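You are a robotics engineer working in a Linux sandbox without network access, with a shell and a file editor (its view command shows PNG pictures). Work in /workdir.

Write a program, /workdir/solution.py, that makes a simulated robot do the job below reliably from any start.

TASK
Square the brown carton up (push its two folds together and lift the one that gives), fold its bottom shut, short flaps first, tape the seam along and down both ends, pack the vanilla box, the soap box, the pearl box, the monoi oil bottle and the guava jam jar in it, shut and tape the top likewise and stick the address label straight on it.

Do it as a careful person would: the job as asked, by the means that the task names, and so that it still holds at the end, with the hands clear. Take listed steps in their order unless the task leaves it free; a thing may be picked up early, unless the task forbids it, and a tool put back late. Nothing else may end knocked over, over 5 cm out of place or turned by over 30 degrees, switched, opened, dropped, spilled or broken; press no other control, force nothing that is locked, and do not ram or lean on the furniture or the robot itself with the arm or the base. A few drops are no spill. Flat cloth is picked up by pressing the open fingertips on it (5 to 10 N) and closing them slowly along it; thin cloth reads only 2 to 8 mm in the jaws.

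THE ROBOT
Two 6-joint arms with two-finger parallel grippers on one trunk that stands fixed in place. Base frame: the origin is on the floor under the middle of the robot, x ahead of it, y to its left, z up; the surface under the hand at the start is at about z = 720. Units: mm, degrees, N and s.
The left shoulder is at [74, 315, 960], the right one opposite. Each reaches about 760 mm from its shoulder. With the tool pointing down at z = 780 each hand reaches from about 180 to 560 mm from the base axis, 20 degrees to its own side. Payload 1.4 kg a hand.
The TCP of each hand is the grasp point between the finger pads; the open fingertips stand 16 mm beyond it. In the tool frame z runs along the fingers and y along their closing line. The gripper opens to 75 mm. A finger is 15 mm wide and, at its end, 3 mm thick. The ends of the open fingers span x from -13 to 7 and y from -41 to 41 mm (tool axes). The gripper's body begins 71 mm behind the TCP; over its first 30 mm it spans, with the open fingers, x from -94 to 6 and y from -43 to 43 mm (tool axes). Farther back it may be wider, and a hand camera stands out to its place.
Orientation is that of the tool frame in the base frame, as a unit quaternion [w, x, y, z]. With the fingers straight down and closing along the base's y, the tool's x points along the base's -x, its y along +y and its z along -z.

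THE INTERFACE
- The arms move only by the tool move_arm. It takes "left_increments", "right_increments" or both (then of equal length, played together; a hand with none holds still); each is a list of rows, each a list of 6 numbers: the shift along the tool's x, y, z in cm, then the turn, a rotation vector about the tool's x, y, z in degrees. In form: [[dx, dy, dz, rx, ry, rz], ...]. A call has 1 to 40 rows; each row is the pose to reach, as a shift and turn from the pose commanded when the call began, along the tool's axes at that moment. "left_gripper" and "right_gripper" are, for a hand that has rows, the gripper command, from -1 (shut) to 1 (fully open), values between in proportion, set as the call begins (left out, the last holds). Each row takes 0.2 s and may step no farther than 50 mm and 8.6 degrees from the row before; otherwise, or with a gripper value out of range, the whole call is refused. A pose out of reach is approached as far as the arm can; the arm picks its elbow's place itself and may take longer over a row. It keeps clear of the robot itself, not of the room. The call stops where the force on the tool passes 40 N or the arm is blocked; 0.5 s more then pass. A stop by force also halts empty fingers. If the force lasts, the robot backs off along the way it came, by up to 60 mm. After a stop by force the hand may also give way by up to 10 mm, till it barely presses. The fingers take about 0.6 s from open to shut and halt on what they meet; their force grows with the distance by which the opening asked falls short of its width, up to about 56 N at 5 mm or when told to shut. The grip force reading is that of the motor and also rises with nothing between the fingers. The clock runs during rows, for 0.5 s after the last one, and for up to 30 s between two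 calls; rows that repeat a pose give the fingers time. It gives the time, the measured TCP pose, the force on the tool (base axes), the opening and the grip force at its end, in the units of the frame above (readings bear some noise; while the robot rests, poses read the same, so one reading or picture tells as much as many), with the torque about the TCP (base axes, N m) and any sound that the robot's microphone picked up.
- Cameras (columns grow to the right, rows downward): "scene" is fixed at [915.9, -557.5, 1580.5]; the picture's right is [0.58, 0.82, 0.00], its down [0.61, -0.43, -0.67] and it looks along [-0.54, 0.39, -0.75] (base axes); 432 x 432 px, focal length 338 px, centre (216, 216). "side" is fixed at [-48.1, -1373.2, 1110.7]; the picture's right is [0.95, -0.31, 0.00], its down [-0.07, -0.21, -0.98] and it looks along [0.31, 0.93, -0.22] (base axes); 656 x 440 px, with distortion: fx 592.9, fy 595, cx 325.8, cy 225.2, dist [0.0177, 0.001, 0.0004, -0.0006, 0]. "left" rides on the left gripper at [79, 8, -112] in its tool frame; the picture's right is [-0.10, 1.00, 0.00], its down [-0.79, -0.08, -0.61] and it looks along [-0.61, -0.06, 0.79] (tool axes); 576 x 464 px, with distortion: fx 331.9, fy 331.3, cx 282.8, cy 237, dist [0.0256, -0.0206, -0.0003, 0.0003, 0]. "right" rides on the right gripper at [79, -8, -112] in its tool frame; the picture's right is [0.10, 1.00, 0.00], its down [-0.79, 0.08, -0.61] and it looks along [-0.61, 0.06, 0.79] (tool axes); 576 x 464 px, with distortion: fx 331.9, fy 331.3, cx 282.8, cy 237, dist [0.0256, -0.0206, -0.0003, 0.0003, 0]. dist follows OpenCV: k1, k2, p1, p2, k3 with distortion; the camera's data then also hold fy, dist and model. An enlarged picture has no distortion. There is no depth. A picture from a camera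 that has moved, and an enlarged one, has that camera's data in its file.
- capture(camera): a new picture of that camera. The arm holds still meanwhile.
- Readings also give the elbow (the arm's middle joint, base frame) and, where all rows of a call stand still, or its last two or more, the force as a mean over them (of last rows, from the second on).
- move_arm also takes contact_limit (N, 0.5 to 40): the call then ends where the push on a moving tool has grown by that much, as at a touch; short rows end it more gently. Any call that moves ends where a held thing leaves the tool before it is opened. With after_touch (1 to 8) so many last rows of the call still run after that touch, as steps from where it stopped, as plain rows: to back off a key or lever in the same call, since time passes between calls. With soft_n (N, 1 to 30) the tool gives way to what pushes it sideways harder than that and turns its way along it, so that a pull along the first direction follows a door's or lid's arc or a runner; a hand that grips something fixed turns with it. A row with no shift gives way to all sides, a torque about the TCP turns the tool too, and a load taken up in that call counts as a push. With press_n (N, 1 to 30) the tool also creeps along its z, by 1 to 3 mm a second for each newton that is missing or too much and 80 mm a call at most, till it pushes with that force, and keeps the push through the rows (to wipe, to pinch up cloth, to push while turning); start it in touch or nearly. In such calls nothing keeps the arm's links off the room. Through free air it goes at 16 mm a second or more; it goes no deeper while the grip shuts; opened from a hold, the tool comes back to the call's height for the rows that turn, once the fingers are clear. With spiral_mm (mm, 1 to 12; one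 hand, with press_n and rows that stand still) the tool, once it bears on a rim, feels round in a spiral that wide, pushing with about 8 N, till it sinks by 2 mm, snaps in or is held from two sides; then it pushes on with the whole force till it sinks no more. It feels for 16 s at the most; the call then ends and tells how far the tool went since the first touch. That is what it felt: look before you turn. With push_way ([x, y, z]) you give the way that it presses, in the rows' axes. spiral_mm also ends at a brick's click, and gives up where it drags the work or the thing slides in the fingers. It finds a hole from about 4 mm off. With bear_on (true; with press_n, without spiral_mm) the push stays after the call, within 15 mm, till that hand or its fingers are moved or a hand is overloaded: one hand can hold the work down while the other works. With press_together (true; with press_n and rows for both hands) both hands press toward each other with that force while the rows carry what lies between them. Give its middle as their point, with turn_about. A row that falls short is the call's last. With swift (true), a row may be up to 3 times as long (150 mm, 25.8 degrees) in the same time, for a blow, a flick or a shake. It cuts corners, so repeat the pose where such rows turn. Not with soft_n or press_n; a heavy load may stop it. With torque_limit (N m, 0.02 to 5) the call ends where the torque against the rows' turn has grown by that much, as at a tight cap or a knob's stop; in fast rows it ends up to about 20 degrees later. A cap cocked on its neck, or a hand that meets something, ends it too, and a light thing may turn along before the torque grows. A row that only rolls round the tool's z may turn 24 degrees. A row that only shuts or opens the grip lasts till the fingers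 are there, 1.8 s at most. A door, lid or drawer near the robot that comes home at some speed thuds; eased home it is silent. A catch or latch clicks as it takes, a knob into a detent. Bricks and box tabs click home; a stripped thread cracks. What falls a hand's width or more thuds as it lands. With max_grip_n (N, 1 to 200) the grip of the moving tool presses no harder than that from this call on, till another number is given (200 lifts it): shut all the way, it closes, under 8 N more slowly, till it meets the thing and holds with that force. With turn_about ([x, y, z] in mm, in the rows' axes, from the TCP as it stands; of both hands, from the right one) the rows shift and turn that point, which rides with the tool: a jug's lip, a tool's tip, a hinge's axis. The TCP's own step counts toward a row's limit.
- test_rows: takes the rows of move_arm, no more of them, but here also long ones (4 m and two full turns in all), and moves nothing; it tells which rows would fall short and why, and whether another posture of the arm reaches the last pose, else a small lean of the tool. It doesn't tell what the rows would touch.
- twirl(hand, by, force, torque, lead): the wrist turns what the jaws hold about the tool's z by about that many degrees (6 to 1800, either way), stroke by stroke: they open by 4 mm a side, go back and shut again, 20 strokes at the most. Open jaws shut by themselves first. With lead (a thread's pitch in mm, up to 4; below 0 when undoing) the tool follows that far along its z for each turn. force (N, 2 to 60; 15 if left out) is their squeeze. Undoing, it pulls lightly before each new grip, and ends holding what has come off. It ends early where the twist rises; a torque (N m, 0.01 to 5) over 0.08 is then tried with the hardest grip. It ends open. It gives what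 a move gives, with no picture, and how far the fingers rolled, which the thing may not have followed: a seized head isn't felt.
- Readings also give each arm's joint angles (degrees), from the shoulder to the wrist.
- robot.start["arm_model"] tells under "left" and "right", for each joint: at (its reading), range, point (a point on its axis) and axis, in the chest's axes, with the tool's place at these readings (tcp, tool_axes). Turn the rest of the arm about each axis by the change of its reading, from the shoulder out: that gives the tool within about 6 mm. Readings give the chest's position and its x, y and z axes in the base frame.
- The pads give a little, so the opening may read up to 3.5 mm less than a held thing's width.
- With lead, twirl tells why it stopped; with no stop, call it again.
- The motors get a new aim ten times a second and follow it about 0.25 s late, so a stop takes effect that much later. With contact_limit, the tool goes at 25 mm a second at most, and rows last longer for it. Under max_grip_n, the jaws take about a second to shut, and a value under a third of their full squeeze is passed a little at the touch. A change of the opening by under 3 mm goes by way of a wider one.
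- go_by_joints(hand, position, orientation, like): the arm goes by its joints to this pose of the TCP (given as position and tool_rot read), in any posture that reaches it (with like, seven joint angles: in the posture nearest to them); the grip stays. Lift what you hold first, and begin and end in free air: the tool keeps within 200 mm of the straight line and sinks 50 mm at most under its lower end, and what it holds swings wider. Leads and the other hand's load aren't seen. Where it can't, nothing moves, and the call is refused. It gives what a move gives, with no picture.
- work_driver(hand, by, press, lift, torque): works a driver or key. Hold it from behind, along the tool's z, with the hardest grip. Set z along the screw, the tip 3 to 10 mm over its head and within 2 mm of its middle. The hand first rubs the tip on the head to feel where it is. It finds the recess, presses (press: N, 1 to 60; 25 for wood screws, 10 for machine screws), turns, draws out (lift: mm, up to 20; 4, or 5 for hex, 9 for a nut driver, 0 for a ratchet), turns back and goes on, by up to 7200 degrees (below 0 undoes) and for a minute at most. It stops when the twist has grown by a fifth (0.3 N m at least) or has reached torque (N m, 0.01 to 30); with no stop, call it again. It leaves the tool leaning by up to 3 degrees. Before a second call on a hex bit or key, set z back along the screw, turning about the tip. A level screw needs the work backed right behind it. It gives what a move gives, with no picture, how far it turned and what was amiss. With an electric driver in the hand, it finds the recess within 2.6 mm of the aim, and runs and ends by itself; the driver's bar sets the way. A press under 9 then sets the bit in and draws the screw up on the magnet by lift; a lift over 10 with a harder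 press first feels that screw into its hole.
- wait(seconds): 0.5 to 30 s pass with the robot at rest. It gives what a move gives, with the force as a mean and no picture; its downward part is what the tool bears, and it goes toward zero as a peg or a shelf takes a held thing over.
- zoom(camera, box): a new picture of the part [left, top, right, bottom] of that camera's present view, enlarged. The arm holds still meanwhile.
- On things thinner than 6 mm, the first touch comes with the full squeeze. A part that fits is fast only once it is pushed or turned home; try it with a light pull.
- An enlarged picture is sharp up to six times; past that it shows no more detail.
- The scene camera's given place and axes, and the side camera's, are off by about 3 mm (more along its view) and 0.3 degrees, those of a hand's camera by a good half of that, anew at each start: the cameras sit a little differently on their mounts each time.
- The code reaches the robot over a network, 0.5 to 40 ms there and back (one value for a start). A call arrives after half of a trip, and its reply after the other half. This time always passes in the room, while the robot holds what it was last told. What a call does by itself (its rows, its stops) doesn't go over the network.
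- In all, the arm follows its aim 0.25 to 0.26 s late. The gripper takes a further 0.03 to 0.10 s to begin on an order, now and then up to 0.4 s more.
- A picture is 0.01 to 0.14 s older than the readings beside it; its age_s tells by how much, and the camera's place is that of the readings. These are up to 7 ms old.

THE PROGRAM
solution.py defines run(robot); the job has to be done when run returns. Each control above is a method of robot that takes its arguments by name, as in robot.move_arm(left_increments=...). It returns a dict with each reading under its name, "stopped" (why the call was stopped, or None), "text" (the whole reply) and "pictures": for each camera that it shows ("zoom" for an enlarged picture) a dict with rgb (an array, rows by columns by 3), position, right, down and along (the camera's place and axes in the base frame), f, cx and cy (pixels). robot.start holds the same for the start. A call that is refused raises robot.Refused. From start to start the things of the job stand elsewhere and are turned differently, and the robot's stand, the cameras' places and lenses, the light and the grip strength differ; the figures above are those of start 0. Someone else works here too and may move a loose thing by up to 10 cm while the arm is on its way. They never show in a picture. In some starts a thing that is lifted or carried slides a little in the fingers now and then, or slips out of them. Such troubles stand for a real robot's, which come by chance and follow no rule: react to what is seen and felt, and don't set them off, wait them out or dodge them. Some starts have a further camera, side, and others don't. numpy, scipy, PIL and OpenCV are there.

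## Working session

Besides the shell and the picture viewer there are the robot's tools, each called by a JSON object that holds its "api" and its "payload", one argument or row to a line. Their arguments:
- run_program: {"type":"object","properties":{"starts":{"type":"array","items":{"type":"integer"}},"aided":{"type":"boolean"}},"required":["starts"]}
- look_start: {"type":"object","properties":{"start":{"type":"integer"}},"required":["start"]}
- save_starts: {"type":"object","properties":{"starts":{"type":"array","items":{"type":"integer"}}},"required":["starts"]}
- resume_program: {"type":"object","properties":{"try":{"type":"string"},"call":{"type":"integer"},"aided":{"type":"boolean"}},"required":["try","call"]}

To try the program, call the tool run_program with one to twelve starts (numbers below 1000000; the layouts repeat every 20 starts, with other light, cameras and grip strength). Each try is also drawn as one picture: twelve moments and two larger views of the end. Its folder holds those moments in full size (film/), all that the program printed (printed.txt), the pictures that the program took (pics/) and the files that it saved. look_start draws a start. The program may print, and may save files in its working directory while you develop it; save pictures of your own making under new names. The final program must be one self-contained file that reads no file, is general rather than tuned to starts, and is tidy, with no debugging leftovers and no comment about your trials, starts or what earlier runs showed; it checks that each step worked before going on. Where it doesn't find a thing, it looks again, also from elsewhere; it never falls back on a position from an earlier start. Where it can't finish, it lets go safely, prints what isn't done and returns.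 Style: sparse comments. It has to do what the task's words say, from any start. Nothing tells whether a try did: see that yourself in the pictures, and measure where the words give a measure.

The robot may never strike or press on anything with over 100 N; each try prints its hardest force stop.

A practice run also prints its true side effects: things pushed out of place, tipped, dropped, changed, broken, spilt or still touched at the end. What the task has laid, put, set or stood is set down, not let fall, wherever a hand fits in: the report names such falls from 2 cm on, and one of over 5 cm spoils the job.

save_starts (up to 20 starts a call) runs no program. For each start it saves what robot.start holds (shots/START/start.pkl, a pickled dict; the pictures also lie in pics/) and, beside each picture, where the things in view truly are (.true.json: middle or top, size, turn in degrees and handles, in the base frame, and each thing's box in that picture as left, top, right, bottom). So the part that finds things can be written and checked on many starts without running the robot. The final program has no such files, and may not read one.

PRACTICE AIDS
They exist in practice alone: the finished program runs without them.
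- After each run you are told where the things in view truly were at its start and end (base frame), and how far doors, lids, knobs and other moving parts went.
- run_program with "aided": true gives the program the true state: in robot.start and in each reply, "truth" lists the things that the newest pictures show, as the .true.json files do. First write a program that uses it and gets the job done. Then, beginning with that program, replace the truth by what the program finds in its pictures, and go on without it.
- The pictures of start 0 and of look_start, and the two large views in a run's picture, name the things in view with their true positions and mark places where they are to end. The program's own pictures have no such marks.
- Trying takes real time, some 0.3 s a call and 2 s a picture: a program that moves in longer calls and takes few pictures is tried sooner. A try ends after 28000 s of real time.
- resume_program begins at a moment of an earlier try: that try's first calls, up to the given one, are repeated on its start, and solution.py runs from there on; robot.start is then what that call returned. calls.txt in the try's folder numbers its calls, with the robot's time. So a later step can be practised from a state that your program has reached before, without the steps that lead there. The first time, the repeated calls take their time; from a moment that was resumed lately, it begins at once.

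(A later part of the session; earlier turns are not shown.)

```bash
cd /workdir && cat src/see.py src/carton.py src/eyes.py
```

```text
# Seeing

def band(x, low, high, soft):
    return np.clip(np.minimum(x - low, high - x) / soft + 0.5, 0, 1)


COLOURS = {  # hue, saturation, value
    "table": ((95, 195), (0.11, 0.7), (0.1, 0.85)),
    "card": ((19, 49), (0.25, 0.8), (0.1, 0.93)),
    "tape": ((12, 36), (0.58, 2), (0.15, 2)),
    "blue": ((203, 238), (0.42, 2), (0.16, 2)),
    "pink": ((290, 372), (0.1, 0.65), (0.3, 2)),
    "yellow": ((38, 68), (0.35, 2), (0.3, 2)),
    "gold": ((26, 66), (0.3, 2), (0.15, 2)),
    "warm": ((340, 430), (0.4, 2), (0.08, 2)),
    "red": ((345, 378), (0.55, 2), (0.14, 2)),
    "white": ((-99, 999), (-1, 0.24), (0.6, 2)),
    "dark": ((-99, 999), (-1, 2), (-1, 0.2)),
}


class View:
    """A picture without distortion, with its camera's place and a mask of what the robot hides."""

    def __init__(self, picture, name):
        self.name = name
        self.rgb = np.ascontiguousarray(picture["rgb"][..., :3])
        self.f = vec(picture["f"], picture.get("fy", picture["f"]))
        self.c = vec(picture["cx"], picture["cy"]) - 0.5
        if picture.get("dist") is not None:
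            K = np.array([[self.f[0], 0, self.c[0]], [0, self.f[1], self.c[1]], [0, 0, 1]])
            self.rgb = cv2.undistort(self.rgb, K, np.array(picture["dist"], float))
        self.p = np.array(picture["position"], float)
        self.R = Rotation.from_matrix(np.column_stack([picture[k] for k in ("right", "down", "along")])).as_matrix()
        self.size = vec(*self.rgb.shape[1::-1])
        self.clear = np.zeros(self.rgb.shape[:2], np.uint8)
        self.clear[4:-4, 4:-4] = 1
        self.maps = {}

    def project(self, points, pose=None):
        p, R = pose or (self.p, self.R)
        d = (points - p) @ R
        return d[..., :2] / np.maximum(d[..., 2:], 1) * self.f + self.c

    def ray(self, uv):
        return unit(np.concatenate([(uv - self.c) / self.f, np.ones_like(uv[..., :1])], -1) @ self.R.T)

    def on_level(self, uv, z):
        ray = self.ray(np.asarray(uv, float))
        return self.p + ray * (z - self.p[2]) / np.minimum(ray[..., 2:], -0.02)

    def scale(self, point):
        """Pixels to the millimetre."""
        return self.f[0] / max((point - self.p) @ self.R[:, 2], 1)

    def outline(self, points):
        return cv2.convexHull(np.int32(np.clip(self.project(points), -3000, 3000)))

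    def hide(self, points, rim=0):
        if ((points - self.p) @ self.R[:, 2]).max() > 5:
            cv2.fillConvexPoly(self.clear, self.outline(points), 0)
            if rim:
                cv2.polylines(self.clear, [self.outline(points)], True, 0, 2 * rim)

    def hide_balls(self, balls):
        depth = (balls[:, :3] - self.p) @ self.R[:, 2]
        for uv, r, d in zip(self.project(balls[:, :3]), balls[:, 3] + 9, depth):
            if d > r and abs(uv).max() < 3000:
                cv2.circle(self.clear, (int(uv[0]), int(uv[1])), int(1.1 * self.f[0] * r / d), 0, -1)

    def colour(self, name):
        return colour(cv2.GaussianBlur(self.rgb, (0, 0), 0.8), name)

    def soft(self, name, blur):
        """A blurred map of a colour, and beside it the mask."""
        if (name, blur) not in self.maps:
            self.maps[name, blur] = np.dstack([cv2.GaussianBlur(self.colour(name), (0, 0), blur), np.float32(self.clear)])
        return self.maps[name, blur]

    def at(self, image, points):
        uv = np.rint(self.project(points)).astype(int)
        return image[np.clip(uv[..., 1], 0, len(image) - 1), np.clip(uv[..., 0], 0, image.shape[1] - 1)]


def colour(rgb, name):
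    if name == "other":
        return 1 - colour(rgb, "table")
    h, s, v = np.moveaxis(cv2.cvtColor(np.float32(rgb) / 255, cv2.COLOR_RGB2HSV), -1, 0)
    hue, saturation, value = COLOURS[name]
    h = np.where(h + 360 < hue[1] + 10, h + 360, h) if 360 < hue[1] < 500 else h
    return band(h, *hue, 8) * band(s, *saturation, 0.08) * band(v, *value, 0.06)


def climb(score, centre, span, step, rounds=4):
    """The best place on a grid, then on finer grids about it. score takes rows of parameters."""
    centre, step = np.array(centre, float), np.array(step, float)
    counts = np.ceil(np.divide(span, step))
    for _ in range(rounds):
        grid = centre + np.array(list(itertools.product(*(np.arange(-n, n + 1) for n in counts)))) * step
        values = np.concatenate([score(grid[k:k + 2000]) for k in range(0, len(grid), 2000)])
        centre = grid[values > values.max() - 0.002].mean(0) if counts.max() <= 2 else grid[values.argmax()]
        counts, step = np.minimum(counts, 2), step / 2
    return centre, values.max()


def stood(points, places):
    """Points of a thing, for rows of x, y and turn."""
    return np.einsum("nij,mj->nmi", rz(places[:, 2]), points) + (places * [1, 1, 0])[:, None]


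def cast(blocks, origin, rays):
    """Distance along each ray to the first block, and the normal there."""
    centre, R, half = (np.array(part) for part in zip(*blocks))
    o = np.einsum("bi,bij->bj", origin - centre, R)
    d = np.einsum("ni,bij->nbj", rays, R) + 1e-9
    near, far = (-np.sign(d) * half - o) / d, (np.sign(d) * half - o) / d
    t = np.where((near.max(-1) < far.min(-1)) & (near.max(-1) > 0), near.max(-1), 1e5)
    rows, first = np.arange(len(rays)), t.argmin(1)
    face = near[rows, first].argmax(-1)
    return t[rows, first], R[first, :, face] * -np.sign(d[rows, first, face])[:, None]


class Edges:
    """Points on the edges of some blocks that a view shows, and where the picture has them."""

    def __init__(self, view, blocks, only=None, spacing=11):
        self.view = view
        index, local, along, outward = [], [], [], []
        for n, (centre, R, half) in enumerate(blocks):
            eye = (view.p - centre) @ R
            for k, si, sj in itertools.product(range(3), (-1, 1), (-1, 1)) if only is None or n in only else ():
                i, j = (k + 1) % 3, (k + 2) % 3
                if half[k] > 10 and (si * eye[i] > half[i]) != (sj * eye[j] > half[j]):
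                    points = np.zeros((int(2 * half[k] / spacing), 3))
                    points[:, i], points[:, j], points[:, k] = si * half[i], sj * half[j], np.linspace(6 - half[k], half[k] - 6, len(points))
                    local.append(points)
                    index += [n] * len(points)
                    along += [R[:, k]] * len(points)
                    outward += [si * R[:, i] + sj * R[:, j]] * len(points)
        self.index, self.local, along = np.array(index), np.vstack(local), np.array(along)
        points = self.points(blocks)
        distance = np.linalg.norm(points - view.p, axis=1)
        out = unit(np.cross(along, points - view.p))
        out *= np.sign((out * outward).sum(1))[:, None]
        rays = [unit(points + k * out - view.p) for k in (-5, 0.4, 5)]
        (t0, n0), (t1, _), (t2, n2) = (cast(blocks, view.p, r) for r in rays)
        outer = (t2 > 1e4) & (t1 > 1e4)
        crease = (t0 < 1e4) & (t2 < 1e4) & (((n0 * n2).sum(1) < 0.8) | (abs(((rays[2] * t2[:, None] - rays[0] * t0[:, None]) * n0).sum(1)) > 7))
        uv = view.project(points)
        tangent = view.project(points + along) - uv
        normal = unit(np.column_stack([-tangent[:, 1], tangent[:, 0]]))
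        normal *= np.sign(((view.project(points + out) - uv) * normal).sum(1))[:, None]
        keep = (t1 > distance - 4) & (outer | crease) & (view.at(view.clear, points) > 0) & ((points - view.p) @ view.R[:, 2] > 40)
        self.index, self.local, self.uv, self.normal, self.outer = (a[keep] for a in (self.index, self.local, uv, normal, outer))
        self.step = np.linalg.norm(tangent[keep], axis=1)

    def points(self, blocks):
        centre, R = stack([block[:2] for block in blocks])
        return centre[self.index] + np.einsum("nij,nj->ni", R[self.index], self.local)

    def match(self, reach):
        """Looks along each normal for the step from cardboard to something else, or between two faces."""
        self.weight = self.found = self.offset = np.zeros(len(self.uv))
        if not len(self.uv):
            return self
        s = np.arange(-int(reach) - 5, int(reach) + 6, dtype=float)
        line = self.uv[:, None] + s[:, None] * self.normal[:, None]
        beside = (self.normal[:, ::-1] * [1, -1] * self.step[:, None])[:, None]
        rgb = np.mean([cv2.remap(self.view.rgb, np.float32(line + k * beside), None, cv2.INTER_LINEAR) for k in (-4, -2, 0, 2, 4)], 0)
        clear = cv2.remap(self.view.clear, np.float32(line), None, cv2.INTER_NEAREST)
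        slope = np.linalg.norm(gaussian_filter1d(rgb, 0.9, axis=1, order=1), axis=2)[:, 4:-4]
        contrast = slope / (gaussian_filter1d(rgb.max(2), 2, axis=1)[:, 4:-4] + 25)
        card = colour(rgb, "card")
        inside, outside = (card[:, :-8] + card[:, 2:-6]) / 2, (card[:, 8:] + card[:, 6:-2]) / 2
        kind = np.where(self.outer[:, None], inside * (1 - 0.85 * outside), 0.5 * np.maximum(inside, outside) * (reach < 8))
        peak = (slope >= np.roll(slope, 1, 1)) & (slope > np.roll(slope, -1, 1))
        strength = (contrast ** 2 / (contrast ** 2 + 0.04 ** 2) * kind * peak * clear[:, :-8] * clear[:, 8:])[:, 1:-1]
        rows, k = np.arange(len(strength)), (strength * np.exp(-(s[5:-5] / reach) ** 2)).argmax(1)
        a, b, c = (slope[rows, k + i] for i in range(3))
        self.offset = s[k + 5] + np.clip(0.5 * (a - c) / (a - 2 * b + c - 1e-9), -0.5, 0.5)
        self.weight = strength[rows, k]
        self.found = (self.uv * self.normal).sum(1) + self.offset
        return self

    def miss(self, blocks, pose=None):
        return (self.view.project(self.points(blocks), pose) * self.normal).sum(1) - self.found

    def hits(self, within):
        return (self.weight > 0.15) & (abs(self.offset) < within)


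def solve(miss, weight, x, origin, spread, soft, rounds=3):
    """Robust least squares with a prior; gives the parameters and their information matrix."""
    x = np.array(x, float)
    for _ in range(rounds):
        r = miss(x)
        J = np.column_stack([(miss(x + 0.02 * e) - r) / 0.02 for e in np.eye(len(x))])
        w = weight / (soft ** 2 + r ** 2)
        H = J.T @ (w[:, None] * J)
        x -= np.linalg.solve(H + np.diag(spread ** -2.0), J.T @ (w * r) + (x - origin) / spread ** 2)
    return x, H


def nudged(pose, by):
    return pose[0] + by[:3], from_rotvec(by[3:]) @ pose[1]


def difference(a, b):
    return np.r_[a[0] - b[0], rotvec(a[1] @ b[1].T)]


# The carton

LENGTH, WIDTH, HEIGHT, FLAP, CARD = 240.0, 170.0, 111.0, 85.5, 3.5
HALF_A, HALF_B, LID = 121.7, 87.0, 57.5
LYING = np.array([[0, 0, 1], [1, 0, 0], [0, 1, 0]], float)


class Carton:
    """Its place (x, y, turn), the way it stands, the angle of its walls and those of its flaps.

    Lying, the place is that of the wall on the table. Standing, the turn is that of the seam. The walls are
    numbered right, far, left, near; flaps[0] are at the upper (or far) end, flaps[1] at the other.
    """

    def __init__(self, place, stance="lying", walls=2.0):
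        self.place, self.stance, self.walls = np.array(place, float), stance, walls
        self.flaps = np.zeros((2, 4))

    @property
    def yaw(self):
        return self.place[2]

    @property
    def centre(self):
        return vec(*self.place[:2], TABLE + {"lying": WIDTH / 2 + CARD, "legs": HEIGHT / 2 + FLAP, "upright": LID}[self.stance])

    def at(self, a=0.0, b=0.0, c=0.0):
        return self.centre + rz(self.yaw) @ vec(a, b, c)

    def floor(self, a, b, height):
        return self.at(a, b, TABLE + height - self.centre[2])

    def top(self, a, b, height):
        return self.at(a, b, LID + height)

    def outward(self, k):
        return rz(self.yaw + 90 * (k - 1)) @ X

    def on_flap(self, k, angle, reach, along=0.0):
        """A point in an upper flap folded by this angle, so far from its crease, and its outer normal."""
        out, t = self.outward(k), np.radians(angle)
        half, high = (HALF_A, HEIGHT / 2 - CARD) if k % 2 else (HALF_B, HEIGHT / 2)
        point = self.centre + half * out + high * Z + reach * (np.cos(t) * Z - np.sin(t) * out) + along * np.cross(Z, out)
        return point, np.cos(t) * out + np.sin(t) * Z

    def facing(self, yaw):
        """The same standing carton, with its seam reckoned the way nearer to yaw."""
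        half_turns = round((yaw - self.yaw) / 180)
        return self.moved(self.place + 180 * half_turns * Z, flaps=np.roll(self.flaps, 2 * half_turns, 1))

    def moved(self, place=None, **changes):
        twin = Carton(self.place if place is None else place, self.stance, self.walls)
        twin.flaps = self.flaps.copy()
        twin.__dict__.update(changes)
        return twin

    def blocks(self):
        """The four walls, then the flaps of each end."""
        slant = rz(180 - self.walls) @ X * WIDTH
        ring = vec(-LENGTH / 2, -WIDTH / 2, 0) + np.array([0 * X, LENGTH * X, LENGTH * X + slant, slant])
        walls, flaps = [], ([], [])
        for k in range(4):
            edge = ring[(k + 1) % 4] - ring[k]
            R = rz(heading(edge))
            middle, half, high = ring[k] + edge / 2 - R[:, 1] * CARD / 2, np.linalg.norm(edge) / 2, HEIGHT / 2 - CARD * (k % 2)
            walls.append((middle, R, vec(half, CARD / 2, high)))
            for end, up in enumerate((1, -1)):
                Rf = R @ rx(-up * self.flaps[end, k])
                flaps[end].append((middle + up * (high * Z + Rf[:, 2] * FLAP / 2), Rf, vec(half - CARD, CARD / 2, FLAP / 2)))
        R = rz(self.yaw) @ (LYING if self.stance == "lying" else np.eye(3))
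        return [(self.centre + R @ c, R @ Rb, half) for c, Rb, half in walls + flaps[0] + flaps[1]]

    def bulk(self):
        """One block round all of it."""
        points = np.vstack([corners(block) for block in self.blocks()]) @ rz(self.yaw)
        return rz(self.yaw) @ (points.min(0) + points.max(0)) / 2, rz(self.yaw), np.ptp(points, axis=0) / 2


def rough_carton(views, carton, span):
    """The place at which the carton's panels best cover what has its colour."""
    blocks = carton.moved((0, 0, 0)).blocks()
    grid = np.array(list(itertools.product((-1, -0.35, 0.35, 1), (0,), (-1, 1))))
    points = np.vstack([c + (grid * (half - 5)) @ R.T for c, R, half in blocks])
    maps = [cv2.GaussianBlur((1.4 * v.colour("card") - 0.4 - 0.6 * v.colour("table")) * v.clear, (0, 0), 1.5) for v in views]

    def score(places):
        moved = stood(points, places)
        away = ((places - carton.place) / np.multiply(span, 2)) ** 2
        return sum(v.at(m, moved).mean(1) for v, m in zip(views, maps)) - 0.1 * away.sum(1)

    return carton.moved(climb(score, carton.place, span, (14, 14, 6), 3)[0])


def fit_carton(views, carton, loose, reaches=(16, 9, 5, 3)):
    """Fits its place and its angles to the edges; loose is how far the walls, the upper and the lower flaps may be off.

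    Also gives the share of its outline that was found, and how uncertain its place is.
    """
    x = origin = np.r_[carton.place, carton.walls, carton.flaps.ravel()]
    spread = np.r_[20, 20, 8, loose[0], np.repeat(loose[1:], 4)]
    only = range(8) if carton.stance == "upright" else None

    def shape(x):
        return carton.moved(x[:3], walls=x[3], flaps=x[4:].reshape(2, 4))

    for reach in reaches:
        blocks = shape(x).blocks()
        edges = [Edges(v, blocks, only).match(max(2.5, reach * v.scale(carton.centre))) for v in views]
        unit_mm = [1 / max(v.scale(carton.centre), 0.6) for v in views]

        def miss(x):
            blocks = shape(x).blocks()
            return np.concatenate([e.miss(blocks) * mm for e, mm in zip(edges, unit_mm)])

        x, H = solve(miss, np.concatenate([e.weight for e in edges]), x, origin, spread, max(reach / 3, 1.2), 2)
    blocks = shape(x).blocks()
    edges = [Edges(v, blocks, only).match(5) for v in views]
    hits = np.concatenate([e.hits(max(2, 3.5 * e.view.scale(carton.centre)))[e.outer] for e in edges])
    doubt = np.sqrt(np.diag(np.linalg.inv(H + np.diag(spread ** -2.0)))[:3]) * [1, 1, 2]
    return shape(x), hits.sum() / max(len(hits), 1), doubt.max()


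# Cameras and calibration

HAND_SHAPES = (np.array([(7, 0, 16), (-13, 0, 16), (7, 3, 16), (-13, 3, 16), (7, 10, -20), (7, 0, -62), (7, 28, -62), (-60, 0, -35),
                         (-60, 14, -35), (-100, 0, -55), (-100, 28, -62)], float), corners((vec(-44, 0, -80), np.eye(3), vec(54, 46, 20))))
CAL_SPREAD = vec(0.5, 0.5, 0.5, 2.2, 0.9, 1.4, 12, 12, 12, 0.5, 0.7, 1.7, 1.7, 1.7, 0.2, 0.2, 0.2)


def camera_pose(side, q, lag, mount, cal):
    p, R = true_pose(side, q, lag, cal)
    return p + R @ (mount[0] + cal[11:14]), R @ from_rotvec(cal[14:]) @ mount[1]


class Looker(Mover):
    def __init__(self, robot):
        super().__init__(robot)
        self.scene = View(robot.start["pictures"]["scene"], "scene")
        self.scene_error = np.zeros(6)
        self.mount = {}
        for side in SIGN:
            view, (p, R) = View(robot.start["pictures"][side], side), pose_of(robot.start, side)
            self.mount[side] = R.T @ (view.p - p), R.T @ view.R

    def masked(self, view):
        for side, arm in self.arm.items():
            if side == view.name:
                p, R = arm.pose
                for shape in (HAND_SHAPES[0] + arm.width / 2 * Y, (HAND_SHAPES[0] + arm.width / 2 * Y) * [1, -1, 1], HAND_SHAPES[1]):
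                    view.hide(p + shape @ R.T, 9)
                view.hide_balls(placed(arm.held, p, R))
            else:
                view.hide_balls(arm.balls())
        return view

    def zoom(self, point, radius):
        """An enlarged picture of the scene camera, about that point."""
        whole = self.scene
        half = np.clip(radius * whole.scale(point), whole.size[1] / 12, whole.size[1] / 2) * whole.size / whole.size[1]
        middle = np.clip(whole.project(point), half, whole.size - half)
        box = [int(round(v)) for v in (*(middle - half), *(middle + half))]
        view = View(self.robot.zoom(camera="scene", box=box)["pictures"]["zoom"], "scene")
        view.p, view.R = nudged((view.p, view.R), self.scene_error)
        return self.masked(view)

    def shoot(self, side):
        arm = self.arm[side]
        view = View(self.robot.capture(camera=side)["pictures"][side], side)
        view.state = arm.q, arm.lag, self.mount[side]
        view.p, view.R = camera_pose(side, *view.state, arm.cal)
        return self.masked(view)

    def facing(self, side, point, R, distance):
        """The pose with these axes from which the hand's camera has the point just above the fingers."""
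        offset, axes = self.mount[side]
        return point - R @ (offset + distance * unit(axes @ vec(0, -0.3, 1))), R

    def lookout(self, side, point, distance, turn=0, pitch=5):
        way = heading(point - base(side)) + turn

        def pose(extra, lean, far):
            return self.facing(side, point, down(way + extra, pitch + lean), distance + far)

        def score(*option):
            return self.room({side: [pose(*option)]}, 75, (), True)

        return pose(*self.choose(score, (0, -20, 20, -40, 40, -65, 65), (0, -12, 12, 25, -25), (0, -40, 50, 100, 160), enough=45,
                                 cost=lambda extra, lean, far: 0.1 * abs(extra) + 0.2 * abs(lean) + 0.05 * abs(far))[0])

    def look(self, side, point, distance=300, turn=0, pitch=5):
        self.arrive({side: self.lookout(side, point, distance, turn, pitch)}, 75)
        return self.shoot(side)


def locate_camera(view, carton):
    """Puts the camera where the carton's edges say; gives the information on its pose, or None."""
    blocks, pose, x = carton.blocks(), (view.p, view.R), np.zeros(6)
    hand = view.name in SIGN
    for reach in (60, 40, 24, 14, 8, 4, 3, 3) if hand else (12, 6, 4, 3, 3):
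        edges = Edges(view, blocks, spacing=8).match(reach)
        if len(edges.uv) < 40:
            return None
        x, H = solve(lambda x: edges.miss(blocks, nudged(pose, x)), edges.weight, x, np.zeros(6),
                     vec(9, 9, 9, 3, 3, 3) / (1 if hand else 3), max(reach / 3, 1.0))
        view.p, view.R = nudged(pose, x)
    return H if edges.hits(1.5)[edges.outer].mean() > 0.5 else None


def calibrate(sightings, carton):
    """Fits both arms, the scene camera and the carton's place to where each picture of it was truly taken from."""
    noise = np.diag(vec(0.9, 0.9, 0.9, 0.17, 0.17, 0.17) ** 2)
    whiten = [np.linalg.cholesky(np.linalg.inv(np.linalg.inv(H + 1e-6 * np.eye(6)) + noise * (view.name in SIGN))).T
              for view, _, H in sightings]
    spread = np.r_[CAL_SPREAD, CAL_SPREAD, 3.5, 3.5, 3.5, 0.3, 0.3, 0.3, 30, 30, 5]
    rest = {side: joints(side, vec(350, 270 * s, 800), down())[0] for side, s in SIGN.items()}

    def miss(x):
        cal, turn, out = {"left": x[:17], "right": x[17:34]}, rz(x[42]), []
        for (view, given, _), W in zip(sightings, whiten):
            model = camera_pose(view.name, *view.state, cal[view.name]) if view.name in SIGN else nudged(given, x[34:40])
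            seen = carton.centre + vec(*x[40:42], 0) + turn @ (view.p - carton.centre), turn @ view.R
            out.append(W @ difference(model, seen))
        return np.concatenate(out + [(true_pose(side, q, 0, cal[side])[0] - forward(side, q)[0]) / 2 for side, q in rest.items()])

    x = np.zeros(43)
    for soft in (30, 8, 3):
        x, _ = solve(miss, np.full(len(miss(x)), soft ** 2), x, np.zeros(43), spread, soft, 2)
    return {"left": x[:17], "right": x[17:34]}, x[34:40], carton.moved(carton.place + x[40:])
```

```bash
cd /workdir && cat src/things.py src/work.py src/dev.py src/exp.py src/job.py
```

```text
# The loose things

def slab(size, centre):
    return corners((vec(*centre), np.eye(3), vec(*size) / 2))


def drum(radius, low, high, x=0.0, y=0.0):
    ring = rz(np.arange(0, 360, 22.5)) @ X * radius * 1.012 + vec(x, y, 0)
    return np.vstack([ring + z * Z for z in {low, high}])


class Kind:
    """What a thing looks like, as convex parts of one colour each, and the blocks that it fills; z = 0 is its foot."""

    def __init__(self, parts, solids, period, weight=0.8, middle=(0, 0, 20)):
        self.parts, self.solids, self.period, self.weight, self.middle = parts, solids, period, weight, vec(*middle)
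        self.size = vec(*solids[0][0])
        self.filling = np.vstack([block_balls(block, 24) for block in self.blocks(0 * X, 0)])

    def blocks(self, place, level=TABLE):
        return [(vec(*place[:2], level) + rz(place[2]) @ centre, rz(place[2]), vec(*size) / 2) for size, centre in self.solids]

    def balls(self, hold):
        return placed(self.filling, *hold)


def standing(place, level=TABLE):
    return vec(*place[:2], level), rz(place[2])


def packet(shade, size):
    solid = size, (0, 0, size[2] / 2)
    return Kind([(shade, slab((*size[:2], 0), (0, 0, size[2]))), ("other", slab(*solid))], [solid], 90 if size[0] == size[1] else 180)


HANDLE = (133, 22, 32), (-86.5, -17, 29)
KINDS = {
    "vanilla box": packet("white", (130, 36, 26)),
    "soap box": packet("pink", (72, 46, 28)),
    "pearl box": packet("dark", (52, 52, 35)),
    "monoi oil bottle": Kind([("yellow", drum(13.5, 61, 78)), ("yellow", drum(13.5, 78, 78)), ("other", np.vstack([drum(18, 3, 48), drum(13.5, 78, 78)]))],
                             [((36, 36, 78), (0, 0, 39))], 0),
    "guava jam jar": Kind([("gold", drum(19, 48, 66)), ("warm", np.vstack([drum(23, 4, 38), drum(19, 66, 66)])), ("red", drum(23, 4, 40))],
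                          [((46, 46, 66), (0, 0, 33))], 0),
    "label": Kind([("white", slab((98, 76, 0), (-8, 0, 75))), ("blue", slab((16, 76, 0), (49, 0, 75)))],
                  [((140, 116, 74), (26, 0, 37)), ((114, 76, 2), (0, 0, 75))], 360),
    "tape gun": Kind([("blue", drum(37, 53, 53, 37.5, 8.5)), ("blue", slab(*HANDLE)), ("tape", drum(54, 5, 53, 37.5, 8.5))],
                     [HANDLE, ((100, 100, 58), (37.5, 8.5, 29)), ((70, 60, 54), (120, -33, 27))], 360, 4.2, (20, 0, 29)),
}
GOODS = list(KINDS)[:5]
COMPASS = (rz(np.arange(7, 360, 15)) @ X)[:, :2]


def contrast(view, shade, points, reach):
    """How well the outline of a convex part has its colour within and not without: the sum and what of it is seen."""
    uv = view.project(points)
    ring = np.take_along_axis(uv, (uv @ COMPASS.T).argmax(1)[..., None], 1)
    edge = np.roll(ring, -1, 1) - ring
    length = np.linalg.norm(edge, axis=2)
    out = unit(edge[..., ::-1] * [1, -1])[:, :, None] * reach
    line = ring[:, :, None] + edge[:, :, None] * np.linspace(0.1, 0.9, 5)[:, None]
    image = view.soft(shade, 0.5 * reach)
    inner, outer = (cv2.remap(image, np.float32(line + k * out).reshape(len(uv), -1, 2), None, cv2.INTER_LINEAR) for k in (-1, 1))
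    seen = inner[..., 1] * outer[..., 1] * np.repeat(length / (5 * length.sum(1, keepdims=True) + 1e-9), 5, 1)
    return ((inner[..., 0] - outer[..., 0]) * seen).sum(1), seen.sum(1)


def likeness(views, parts, stand, reach):
    """For each trial pose, how well all parts show in all views; stand puts a part's points there."""
    total, seen = 0, 0.5
    for shade, points in parts:
        points = stand(points)
        for view in views:
            scale = view.scale(points.reshape(-1, 3).mean(0))
            value, share = contrast(view, shade, points, np.clip(round(2 * reach * scale) / 2, 1.5, 14))
            total, seen = total + value, seen + share
    return total / np.maximum(seen, 0.8 * len(parts))


def find(views, name, around, span, level=TABLE):
    """The best place (x, y, turn) for a thing within span of around, and how well it fits there."""
    kind = KINDS[name]
    around, span = vec(*around), np.minimum(span, (1e3, 1e3, kind.period / 2))
    shade, points = kind.parts[0]
    middle = points[points[:, 2] > points[:, 2].max() - 1].mean(0) + level * Z
    probes = middle + 0.6 * (points[points[:, 2] > points[:, 2].max() - 1] + level * Z - middle)
    steps = [np.arange(-np.floor(s / d), np.floor(s / d) + 1) * d for s, d in zip(span, (7, 7, 8 if kind.size[0] > 60 else 15))]
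    grid = around + np.stack(np.meshgrid(*steps), -1).reshape(-1, 3)
    spots = stood(probes[::max(len(probes) // 4, 1)], grid)
    filled = np.max([v.at(v.soft(shade, 2).prod(-1), spots).mean(1) for v in views], 0)
    grid = grid[np.argsort(-filled)[:min((filled > 0.3).sum(), 4000)]]
    views = [v for v in views if len(grid) and v.at(v.clear, stood(middle[None], grid)).any()]
    if not views:
        return around, 0.0

    def score(reach):
        return lambda places: likeness(views, kind.parts, lambda points: stood(points + level * Z, places), reach)

    place = grid[score(5)(grid).argmax()]
    turn = 3 * (kind.period > 0)
    place = climb(score(3), place, (4, 4, 2 * turn), (2, 2, 3), 1)[0]
    place = climb(score(1.5), place, (2, 2, turn), (1, 1, 1.5), 3)[0]
    return place, score(2.5)(place[None])[0]


def table_edge(view):
    """The x of the table's near edge."""
    line = np.arange(-450, 450, 12.0)[:, None] * Y + TABLE * Z
    table = view.colour("table")

    def score(places):
        within, without = (stood(line + k * X, places) for k in (6, -6))
        return ((view.at(table, within) - view.at(table, without)) * view.at(view.clear, without)).mean(1)

    return climb(score, (290, 0, 0), (190, 0, 0), (4, 1, 1), 2)[0][0]


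def poster_foot(views, guess):
    """The place of the line on which the poster stands."""
    line = np.arange(-150, 151, 10.0)[:, None] * Y + TABLE * Z
    whites = [v.colour("white") * v.clear for v in views]
    greens = [v.colour("table") * v.clear for v in views]

    def score(places):
        sheet, before = stood(line + vec(3, 0, 6), places), stood(line - 7 * X, places)
        return sum((v.at(white, sheet) * v.at(green, before)).mean(1) for v, white, green in zip(views, whites, greens))

    place, value = climb(score, guess, (70, 0, 14), (5, 1, 2), 2)
    return place if value > 0.4 else guess - 25 * X


def poster_blocks(foot):
    """The leaning poster, and the shelf and what else stands behind it."""
    R, p = rz(foot[2]) @ ry(24), vec(*foot[:2], TABLE)
    return [(p + R @ vec(40, 0, 170), R, vec(40, 255, 170)), (p + vec(330, 0, 300), np.eye(3), vec(180, 900, 300))]


# Keeping track of the carton and the things

FOUND = 0.33
STATIONS = ((340, 0, 0), (330, -55, 28), (330, 45, 20), (430, -25, -10), (300, 40, -10), (380, -30, 38), (260, -80, 10))
SKIN = np.array(list(itertools.product(np.linspace(-1, 1, 9), (0,), np.linspace(-1, 1, 4))))


def offset(a, b, period=360):
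    """How far two places are apart, a degree counting as 2 mm."""
    return max(np.linalg.norm((a - b)[:2]), 2 * abs(wrap(a[2] - b[2], period)) if period else 0)


def hover(pose):
    """A pose above a grasp from which the hand's camera sees the thing."""
    return shifted(backed(pose, 55), 50 * Z)


class Bench(Looker):
    def __init__(self, robot):
        super().__init__(robot)
        self.carton = self.edge = None
        self.places = {}

    def note_carton(self, carton):
        self.carton = carton
        self.blocks["carton"] = [carton.bulk()]

    def note(self, name, place):
        self.places[name] = place
        self.blocks[name] = KINDS[name].blocks(place)

    def free(self, carton):
        """How far the carton is from the other things and, with a little overhang, from the table's edge."""
        points = np.vstack([centre + (SKIN * half) @ R.T for centre, R, half in carton.blocks()])
        foot = points[points[:, 2] < TABLE + 12, 0].min() - self.edge
        return min(self.distance(np.column_stack([points, np.full(len(points), 3)]), ("carton",)), foot + 40)

    def match_carton(self, views, guess, loose, span=(130, 130, 36)):
        """The carton in these views, or None."""
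        best = fit_carton(views, guess, loose)
        if best[1] < 0.7:
            best = max(best, fit_carton(views, rough_carton(views, guess, span), loose), key=lambda fit: fit[1])
        return best[0] if best[1] > 0.55 and best[2] < 1.5 else None

    def see_carton(self, *hands, loose=(1.5, 6, 4), stay=False):
        """Finds the carton anew, if need be from elsewhere; tells how far it was from where it was thought to be."""
        guess = self.carton
        loose = (0.2, 0.2, 0.2) if guess.walls < 5 else loose
        middle = guess.bulk()[0]
        views = [self.zoom(middle, 290)] + [self.shoot(side) for side in hands]
        carton, went = self.match_carton(views, guess, loose), 0
        for turn in () if stay else (0, 35, -35):
            if carton is None:
                views = [self.look(side, middle, 430, turn, 10) for side in SIGN]
                self.home()
                carton, went = self.match_carton(views + [self.zoom(middle, 350)], guess, loose), 100
        if carton is None:
            if stay:
                return 0
            raise Trouble("the carton is not to be found")
        self.note_carton(carton)
        return max(offset(carton.place, guess.place), went)

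    def approach(self, plan, width=0, **options):
        """Takes the hands to the poses that the plan gives first, till the carton is still where the plan had it."""
        for _ in range(4):
            goals, choice = plan()
            self.arrive(goals, width)
            if self.see_carton(*goals, **options) < 18:
                return choice
        raise Trouble("the carton does not stay in its place")

    def search(self, side, names, around, span, views):
        """Notes where these things are, and looks from elsewhere for those that the views don't show."""
        stations = [(dx, turn) for turn in (0, 40, -40) for dx in (-0.45, 0.45)]
        names = list(names)
        while True:
            for name in list(names):
                place, quality = find(views, name, around, (*span, 180))
                twins = [n for n in self.places if n != name and n in self.blocks and offset(self.places[n], place, 0) < 28]
                if quality > FOUND and not twins:
                    self.note(name, place)
                    names.remove(name)
            if not names:
                return
            if not stations:
                raise Trouble("not to be found: " + ", ".join(names))
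            dx, turn = stations.pop(0)
            views = views[-1:] + [self.look(side, vec(around[0] + dx * span[0], around[1], TABLE + 30), 380, turn, 0)]

    def see_thing(self, side, name):
        """Looks for a thing from where the hand is, then from elsewhere; True if it was about where it was thought to be."""
        guess, view = self.places[name], self.shoot(side)
        place, quality = find([view], name, guess, (21, 21, 16))
        if quality > FOUND + 0.1:
            self.note(name, place)
            return True
        aim = self.arm[side].aim
        self.search(side, [name], guess, (150, 150), [view, self.zoom(vec(*guess[:2], TABLE + 30), 220)])
        return offset(self.places[name], guess, KINDS[name].period) < 25 and apart(aim, self.arm[side].aim)[0] < 1

    def pick(self, side, name, plan, opening, width, force):
        """Takes hold of a thing, by the grasp that the plan gives for its place, and lifts it a little."""
        arm, kind = self.arm[side], KINDS[name]
        for _ in range(6):
            grasp = plan()
            self.arrive({side: hover(grasp(self.places[name]))}, opening)
            if not self.see_thing(side, name):
                continue
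            pose = grasp(self.places[name])
            self.go(side, [shifted(backed(pose, 15), 35 * Z), shifted(pose, 25 * Z)], speed=100)
            self.settle(side)
            self.go(side, pose, speed=50)
            self.settle(side)
            arm.hold = relative(arm.pose, standing(self.places[name]))
            if abs(self.grip(side, 0, force) - width + 1.5) < 5:
                arm.load = kind.weight * Z, arm.hold[0] + arm.hold[1] @ kind.middle
                self.go(side, shifted(pose, 40 * Z), speed=60)
                if arm.width > width - 7:
                    arm.held = kind.balls(arm.hold)
                    del self.blocks[name]
                    return
            self.let_go(side, opening)
            self.go(side, [shifted(pose, 45 * Z), hover(pose)])
        raise Trouble("the %s cannot be picked up" % name)

    def let_go(self, side, opening):
        self.grip(side, opening)
        self.arm[side].load, self.arm[side].held = None, NOTHING

    def lower(self, side, pose, opening):
        """Sets down what the hand holds, from just above this pose, and lets go."""
        self.settle(side)
        self.arm[side].load = None
        self.go(side, shifted(pose, -1.5 * Z), speed=35, hold=1)
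        self.let_go(side, opening)

    def put(self, side, name, place, opening):
        pose = carrying(self.arm[side].hold, *standing(place))
        self.arrive({side: shifted(pose, 100 * Z)})
        self.go(side, shifted(pose, 20 * Z), speed=100)
        self.lower(side, pose, opening)
        self.note(name, place)
        self.go(side, [shifted(pose, 45 * Z), hover(pose)], speed=100)

    def calibrate_arms(self):
        """Looks at the flat carton from several sides with each hand, which shows how far the readings are off."""
        for _ in range(3):
            middle = self.carton.floor(0, -85, 10)
            self.scene_error = np.zeros(6)
            views = [self.zoom(middle, 290)]
            for side, s in SIGN.items():
                views += [self.look(side, middle + 70 * s * Y * (turn < 0), far, s * turn, pitch) for far, turn, pitch in STATIONS]
                self.home(side)
            moved = self.see_carton()
            sightings = [(view, (view.p, view.R), locate_camera(view, self.carton)) for view in views]
            sightings = [sighting for sighting in sightings if sighting[2] is not None]
            if moved < 18 and all(sum(view.name == side for view, _, _ in sightings) >= 4 for side in SIGN):
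                cal, self.scene_error, carton = calibrate(sightings, self.carton)
                self.note_carton(carton)
                for side, arm in self.arm.items():
                    q = arm.motor(*arm.aim)
                    arm.cal = cal[side]
                    arm.aim = true_pose(side, q, 0, arm.cal)
                return [view for view, _, _ in sightings]
        raise Trouble("the hands' cameras do not show the carton clearly")

    def survey(self):
        self.blocks["unknown"] = [(vec(500, 0, TABLE + 40), np.eye(3), vec(400, 700, 42))]
        self.home()
        whole = self.zoom(vec(450, 0, TABLE), 3000)
        self.edge = table_edge(whole)
        self.note_carton(rough_carton([whole], Carton((self.edge + 170, 70, 0)), (110, 220, 36)))
        foot = vec(self.edge + 390, self.carton.floor(0, -60, 0)[1], 0)
        self.blocks["poster"] = poster_blocks(foot - 25 * X)
        self.see_carton()
        self.blocks["poster"] = poster_blocks(poster_foot(self.calibrate_arms(), foot))
        for side, names, across in (("left", ["label", "guava jam jar", "monoi oil bottle", "soap box", "pearl box"], 370),
                                    ("right", ["tape gun", "vanilla box"], -400)):
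            around = vec(self.edge + 210, foot[1] + across, 0)
            views = [self.look(side, around + vec(dx, 0, TABLE + 30), 400, 0, -5) for dx in (-100, 70)]
            self.home(side)
            self.search(side, names, around, (220, 260), [self.zoom(around + (TABLE + 30) * Z, 300)] + views)
        del self.blocks["unknown"]


import time, pickle, sys, zlib, traceback
np.set_printoptions(precision=1, suppress=True, linewidth=220)
LOG = open('log.txt', 'w')
def log(*a): print(*a, file=LOG, flush=True)
STD = ('position','tool_rot','wrist_force','moment','gripper_width','finger_force','joint angles','elbow','chest','clock','allow a turn','mean force','stops so far')
TRUTH = {}
NOW = {'clock': 0, 'n': 0, 'truth': [], 'shot': 0, 'ang': {}}
VIEWS = []
def I(v): return ','.join('%d' % round(x) for x in np.ravel(v))
class Counted:
    def __init__(self, robot): self.r = robot; self.see(robot.start)
    def see(self, r):
        NOW['clock'] = r.get('clock', NOW['clock'])
        if 'truth' in r: NOW['truth'] = r['truth']
        for t in r.get('truth', []): TRUTH[t['name']] = dict(t, n=NOW['n'])
    def __getattr__(self, k):
        a = getattr(self.r, k)
        if k in ('start', 'Refused'): return a
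        def f(*x, **kw):
            NOW['n'] += 1
            r = a(*x, **kw); self.see(r)
            e = [l for l in r['text'].split('\n') if l and not any(k in l.split(':')[0] for k in STD)]
            if e and k not in ('zoom', 'capture'): log('  !', r['clock'], [x[:160] for x in e])
            return r
        return f
import types
sys.modules['sol'] = _M = types.ModuleType('sol')
for _c in [c for c in list(globals().values()) if isinstance(c, type) and c.__module__ == Arm.__module__]: _c.__module__ = 'sol'; setattr(_M, _c.__name__, _c)
def keep(name, obj):
    open(name + '.pkz', 'wb').write(zlib.compress(pickle.dumps(obj), 1))
def plain(v): return dict(v.__dict__, maps={})
def changes():
    out = []
    for t in sorted(NOW['truth'], key=lambda t: t['name']):
        w = t['name'].split()
        if w[0] == 'brown' and len(w) > 2: n, v, tol = ''.join(x[0] for x in w[2:]), vec(t.get('now', 0)), 1.5
        elif 'centre' in t: n, v, tol = w[0][:4], vec(*t['centre'], t['yaw'], t['tilt']), 2.5
        else: continue
        if n not in ('lw', 'bw') and (n not in NOW['ang'] or abs(NOW['ang'][n] - v).max() > tol): NOW['ang'][n] = v; out.append(n + '=' + I(v))
    return ' '.join(out)
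def hook(cls, name, after):
    old = getattr(cls, name)
    def new(self, *a, **k):
        r = old(self, *a, **k); after(self, r, a, k); return r
    setattr(cls, name, new)
def caller():
    return '/'.join(f.name for f in traceback.extract_stack()[:-1] if f.name not in ('new', 'go', 'caller', '<lambda>', 'run', 'play', '<listcomp>', '<module>', 'moved_', 'chose_', 'saw_', 'shot_') and f.name[0] != '_' and 'run' not in f.name and f.name != 'main')[-34:]
def moved_(g, r, a, k):
    log('m%d t%d' % (NOW['n'], NOW['clock']), caller(), *['%s e%s F%s w%d' % (s[0], I(m.pose[0] - m.aim[0]), I(m.force), m.width) for s, m in g.arm.items() if s in k], changes())
def shot_(g, r, a, k):
    NOW['shot'] += 1; r.id = NOW['shot']
    keep('v%03d' % r.id, (plain(r), dict(TRUTH), g.carton and g.carton.__dict__, dict(g.places), NOW['n'], caller()))
def chose_(g, r, a, k):
    if 'lookout' not in caller() and caller().count('choose') == 0: log('  choose', caller(), [I(x) if not isinstance(x, str) else x for x in r[0]], '%.0f' % r[1])
def saw_(g, r, a, k):
    c = g.carton; log('  SAW v%d' % NOW['shot'], c.stance, c.place, 'w%.0f' % c.walls, I(c.flaps[0]), I(c.flaps[1]), 'off %.0f' % r, changes())
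hook(Mover, 'move', moved_); hook(Looker, 'zoom', shot_); hook(Looker, 'shoot', shot_); hook(Mover, 'choose', chose_); hook(Bench, 'see_carton', saw_)
def _spy(name, fmt):
    old = globals()[name]
    def new(*a, **k):
        r = old(*a, **k); log('  ' + name, fmt(r, a)); return r
    globals()[name] = new
_spy('fit_carton', lambda r, a: 'share %.2f doubt %.1f' % r[1:])
_spy('find', lambda r, a: '%s %s %.2f v%s' % (a[1], r[0], r[1], [getattr(v, 'id', 0) for v in a[0]]))
def play(cls, robot, steps, resume=None):
    """steps: names of methods (or (name, args)); resume: (run, index) goes on after that many steps."""
    first = 0
    if resume:
        state, NOW_, T = pickle.loads(zlib.decompress(open('/workdir/runs/%s/ck%02d.pkz' % resume, 'rb').read()))
        NOW.update(NOW_); TRUTH.update(T); first = resume[1]
        g = cls.__new__(cls); g.__dict__.update(state); g.robot = Counted(robot); g.take(robot.start)
    else: g = cls(Counted(robot))
    try:
        for k, step in list(enumerate(steps))[first:]:
            name, *args = step if isinstance(step, tuple) else (step,)
            t = time.process_time(); log('== %d %s' % (k, name))
            name(g) if callable(name) else getattr(g, name)(*args)
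            keep('ck%02d' % (k + 1), ({a: b for a, b in g.__dict__.items() if a != 'robot'}, NOW, TRUTH))
            log('== ck%02d call %d t%d cpu %.0f %s' % (k + 1, NOW['n'], NOW['clock'], time.process_time() - t, time.strftime('%H:%M:%S')))
    except Exception:
        log(traceback.format_exc()[-900:]); print(traceback.format_exc()[-200:])
    return g
def run(robot):
    g=play(Packer,robot,STEPS[:6])


STEPS = ["survey", "square", "stand_up", "fold_short", "to_taping", "seal", "turn_over", "pack_all", "to_short", "fold_short", "to_taping", "seal", "to_label", "label"]
```

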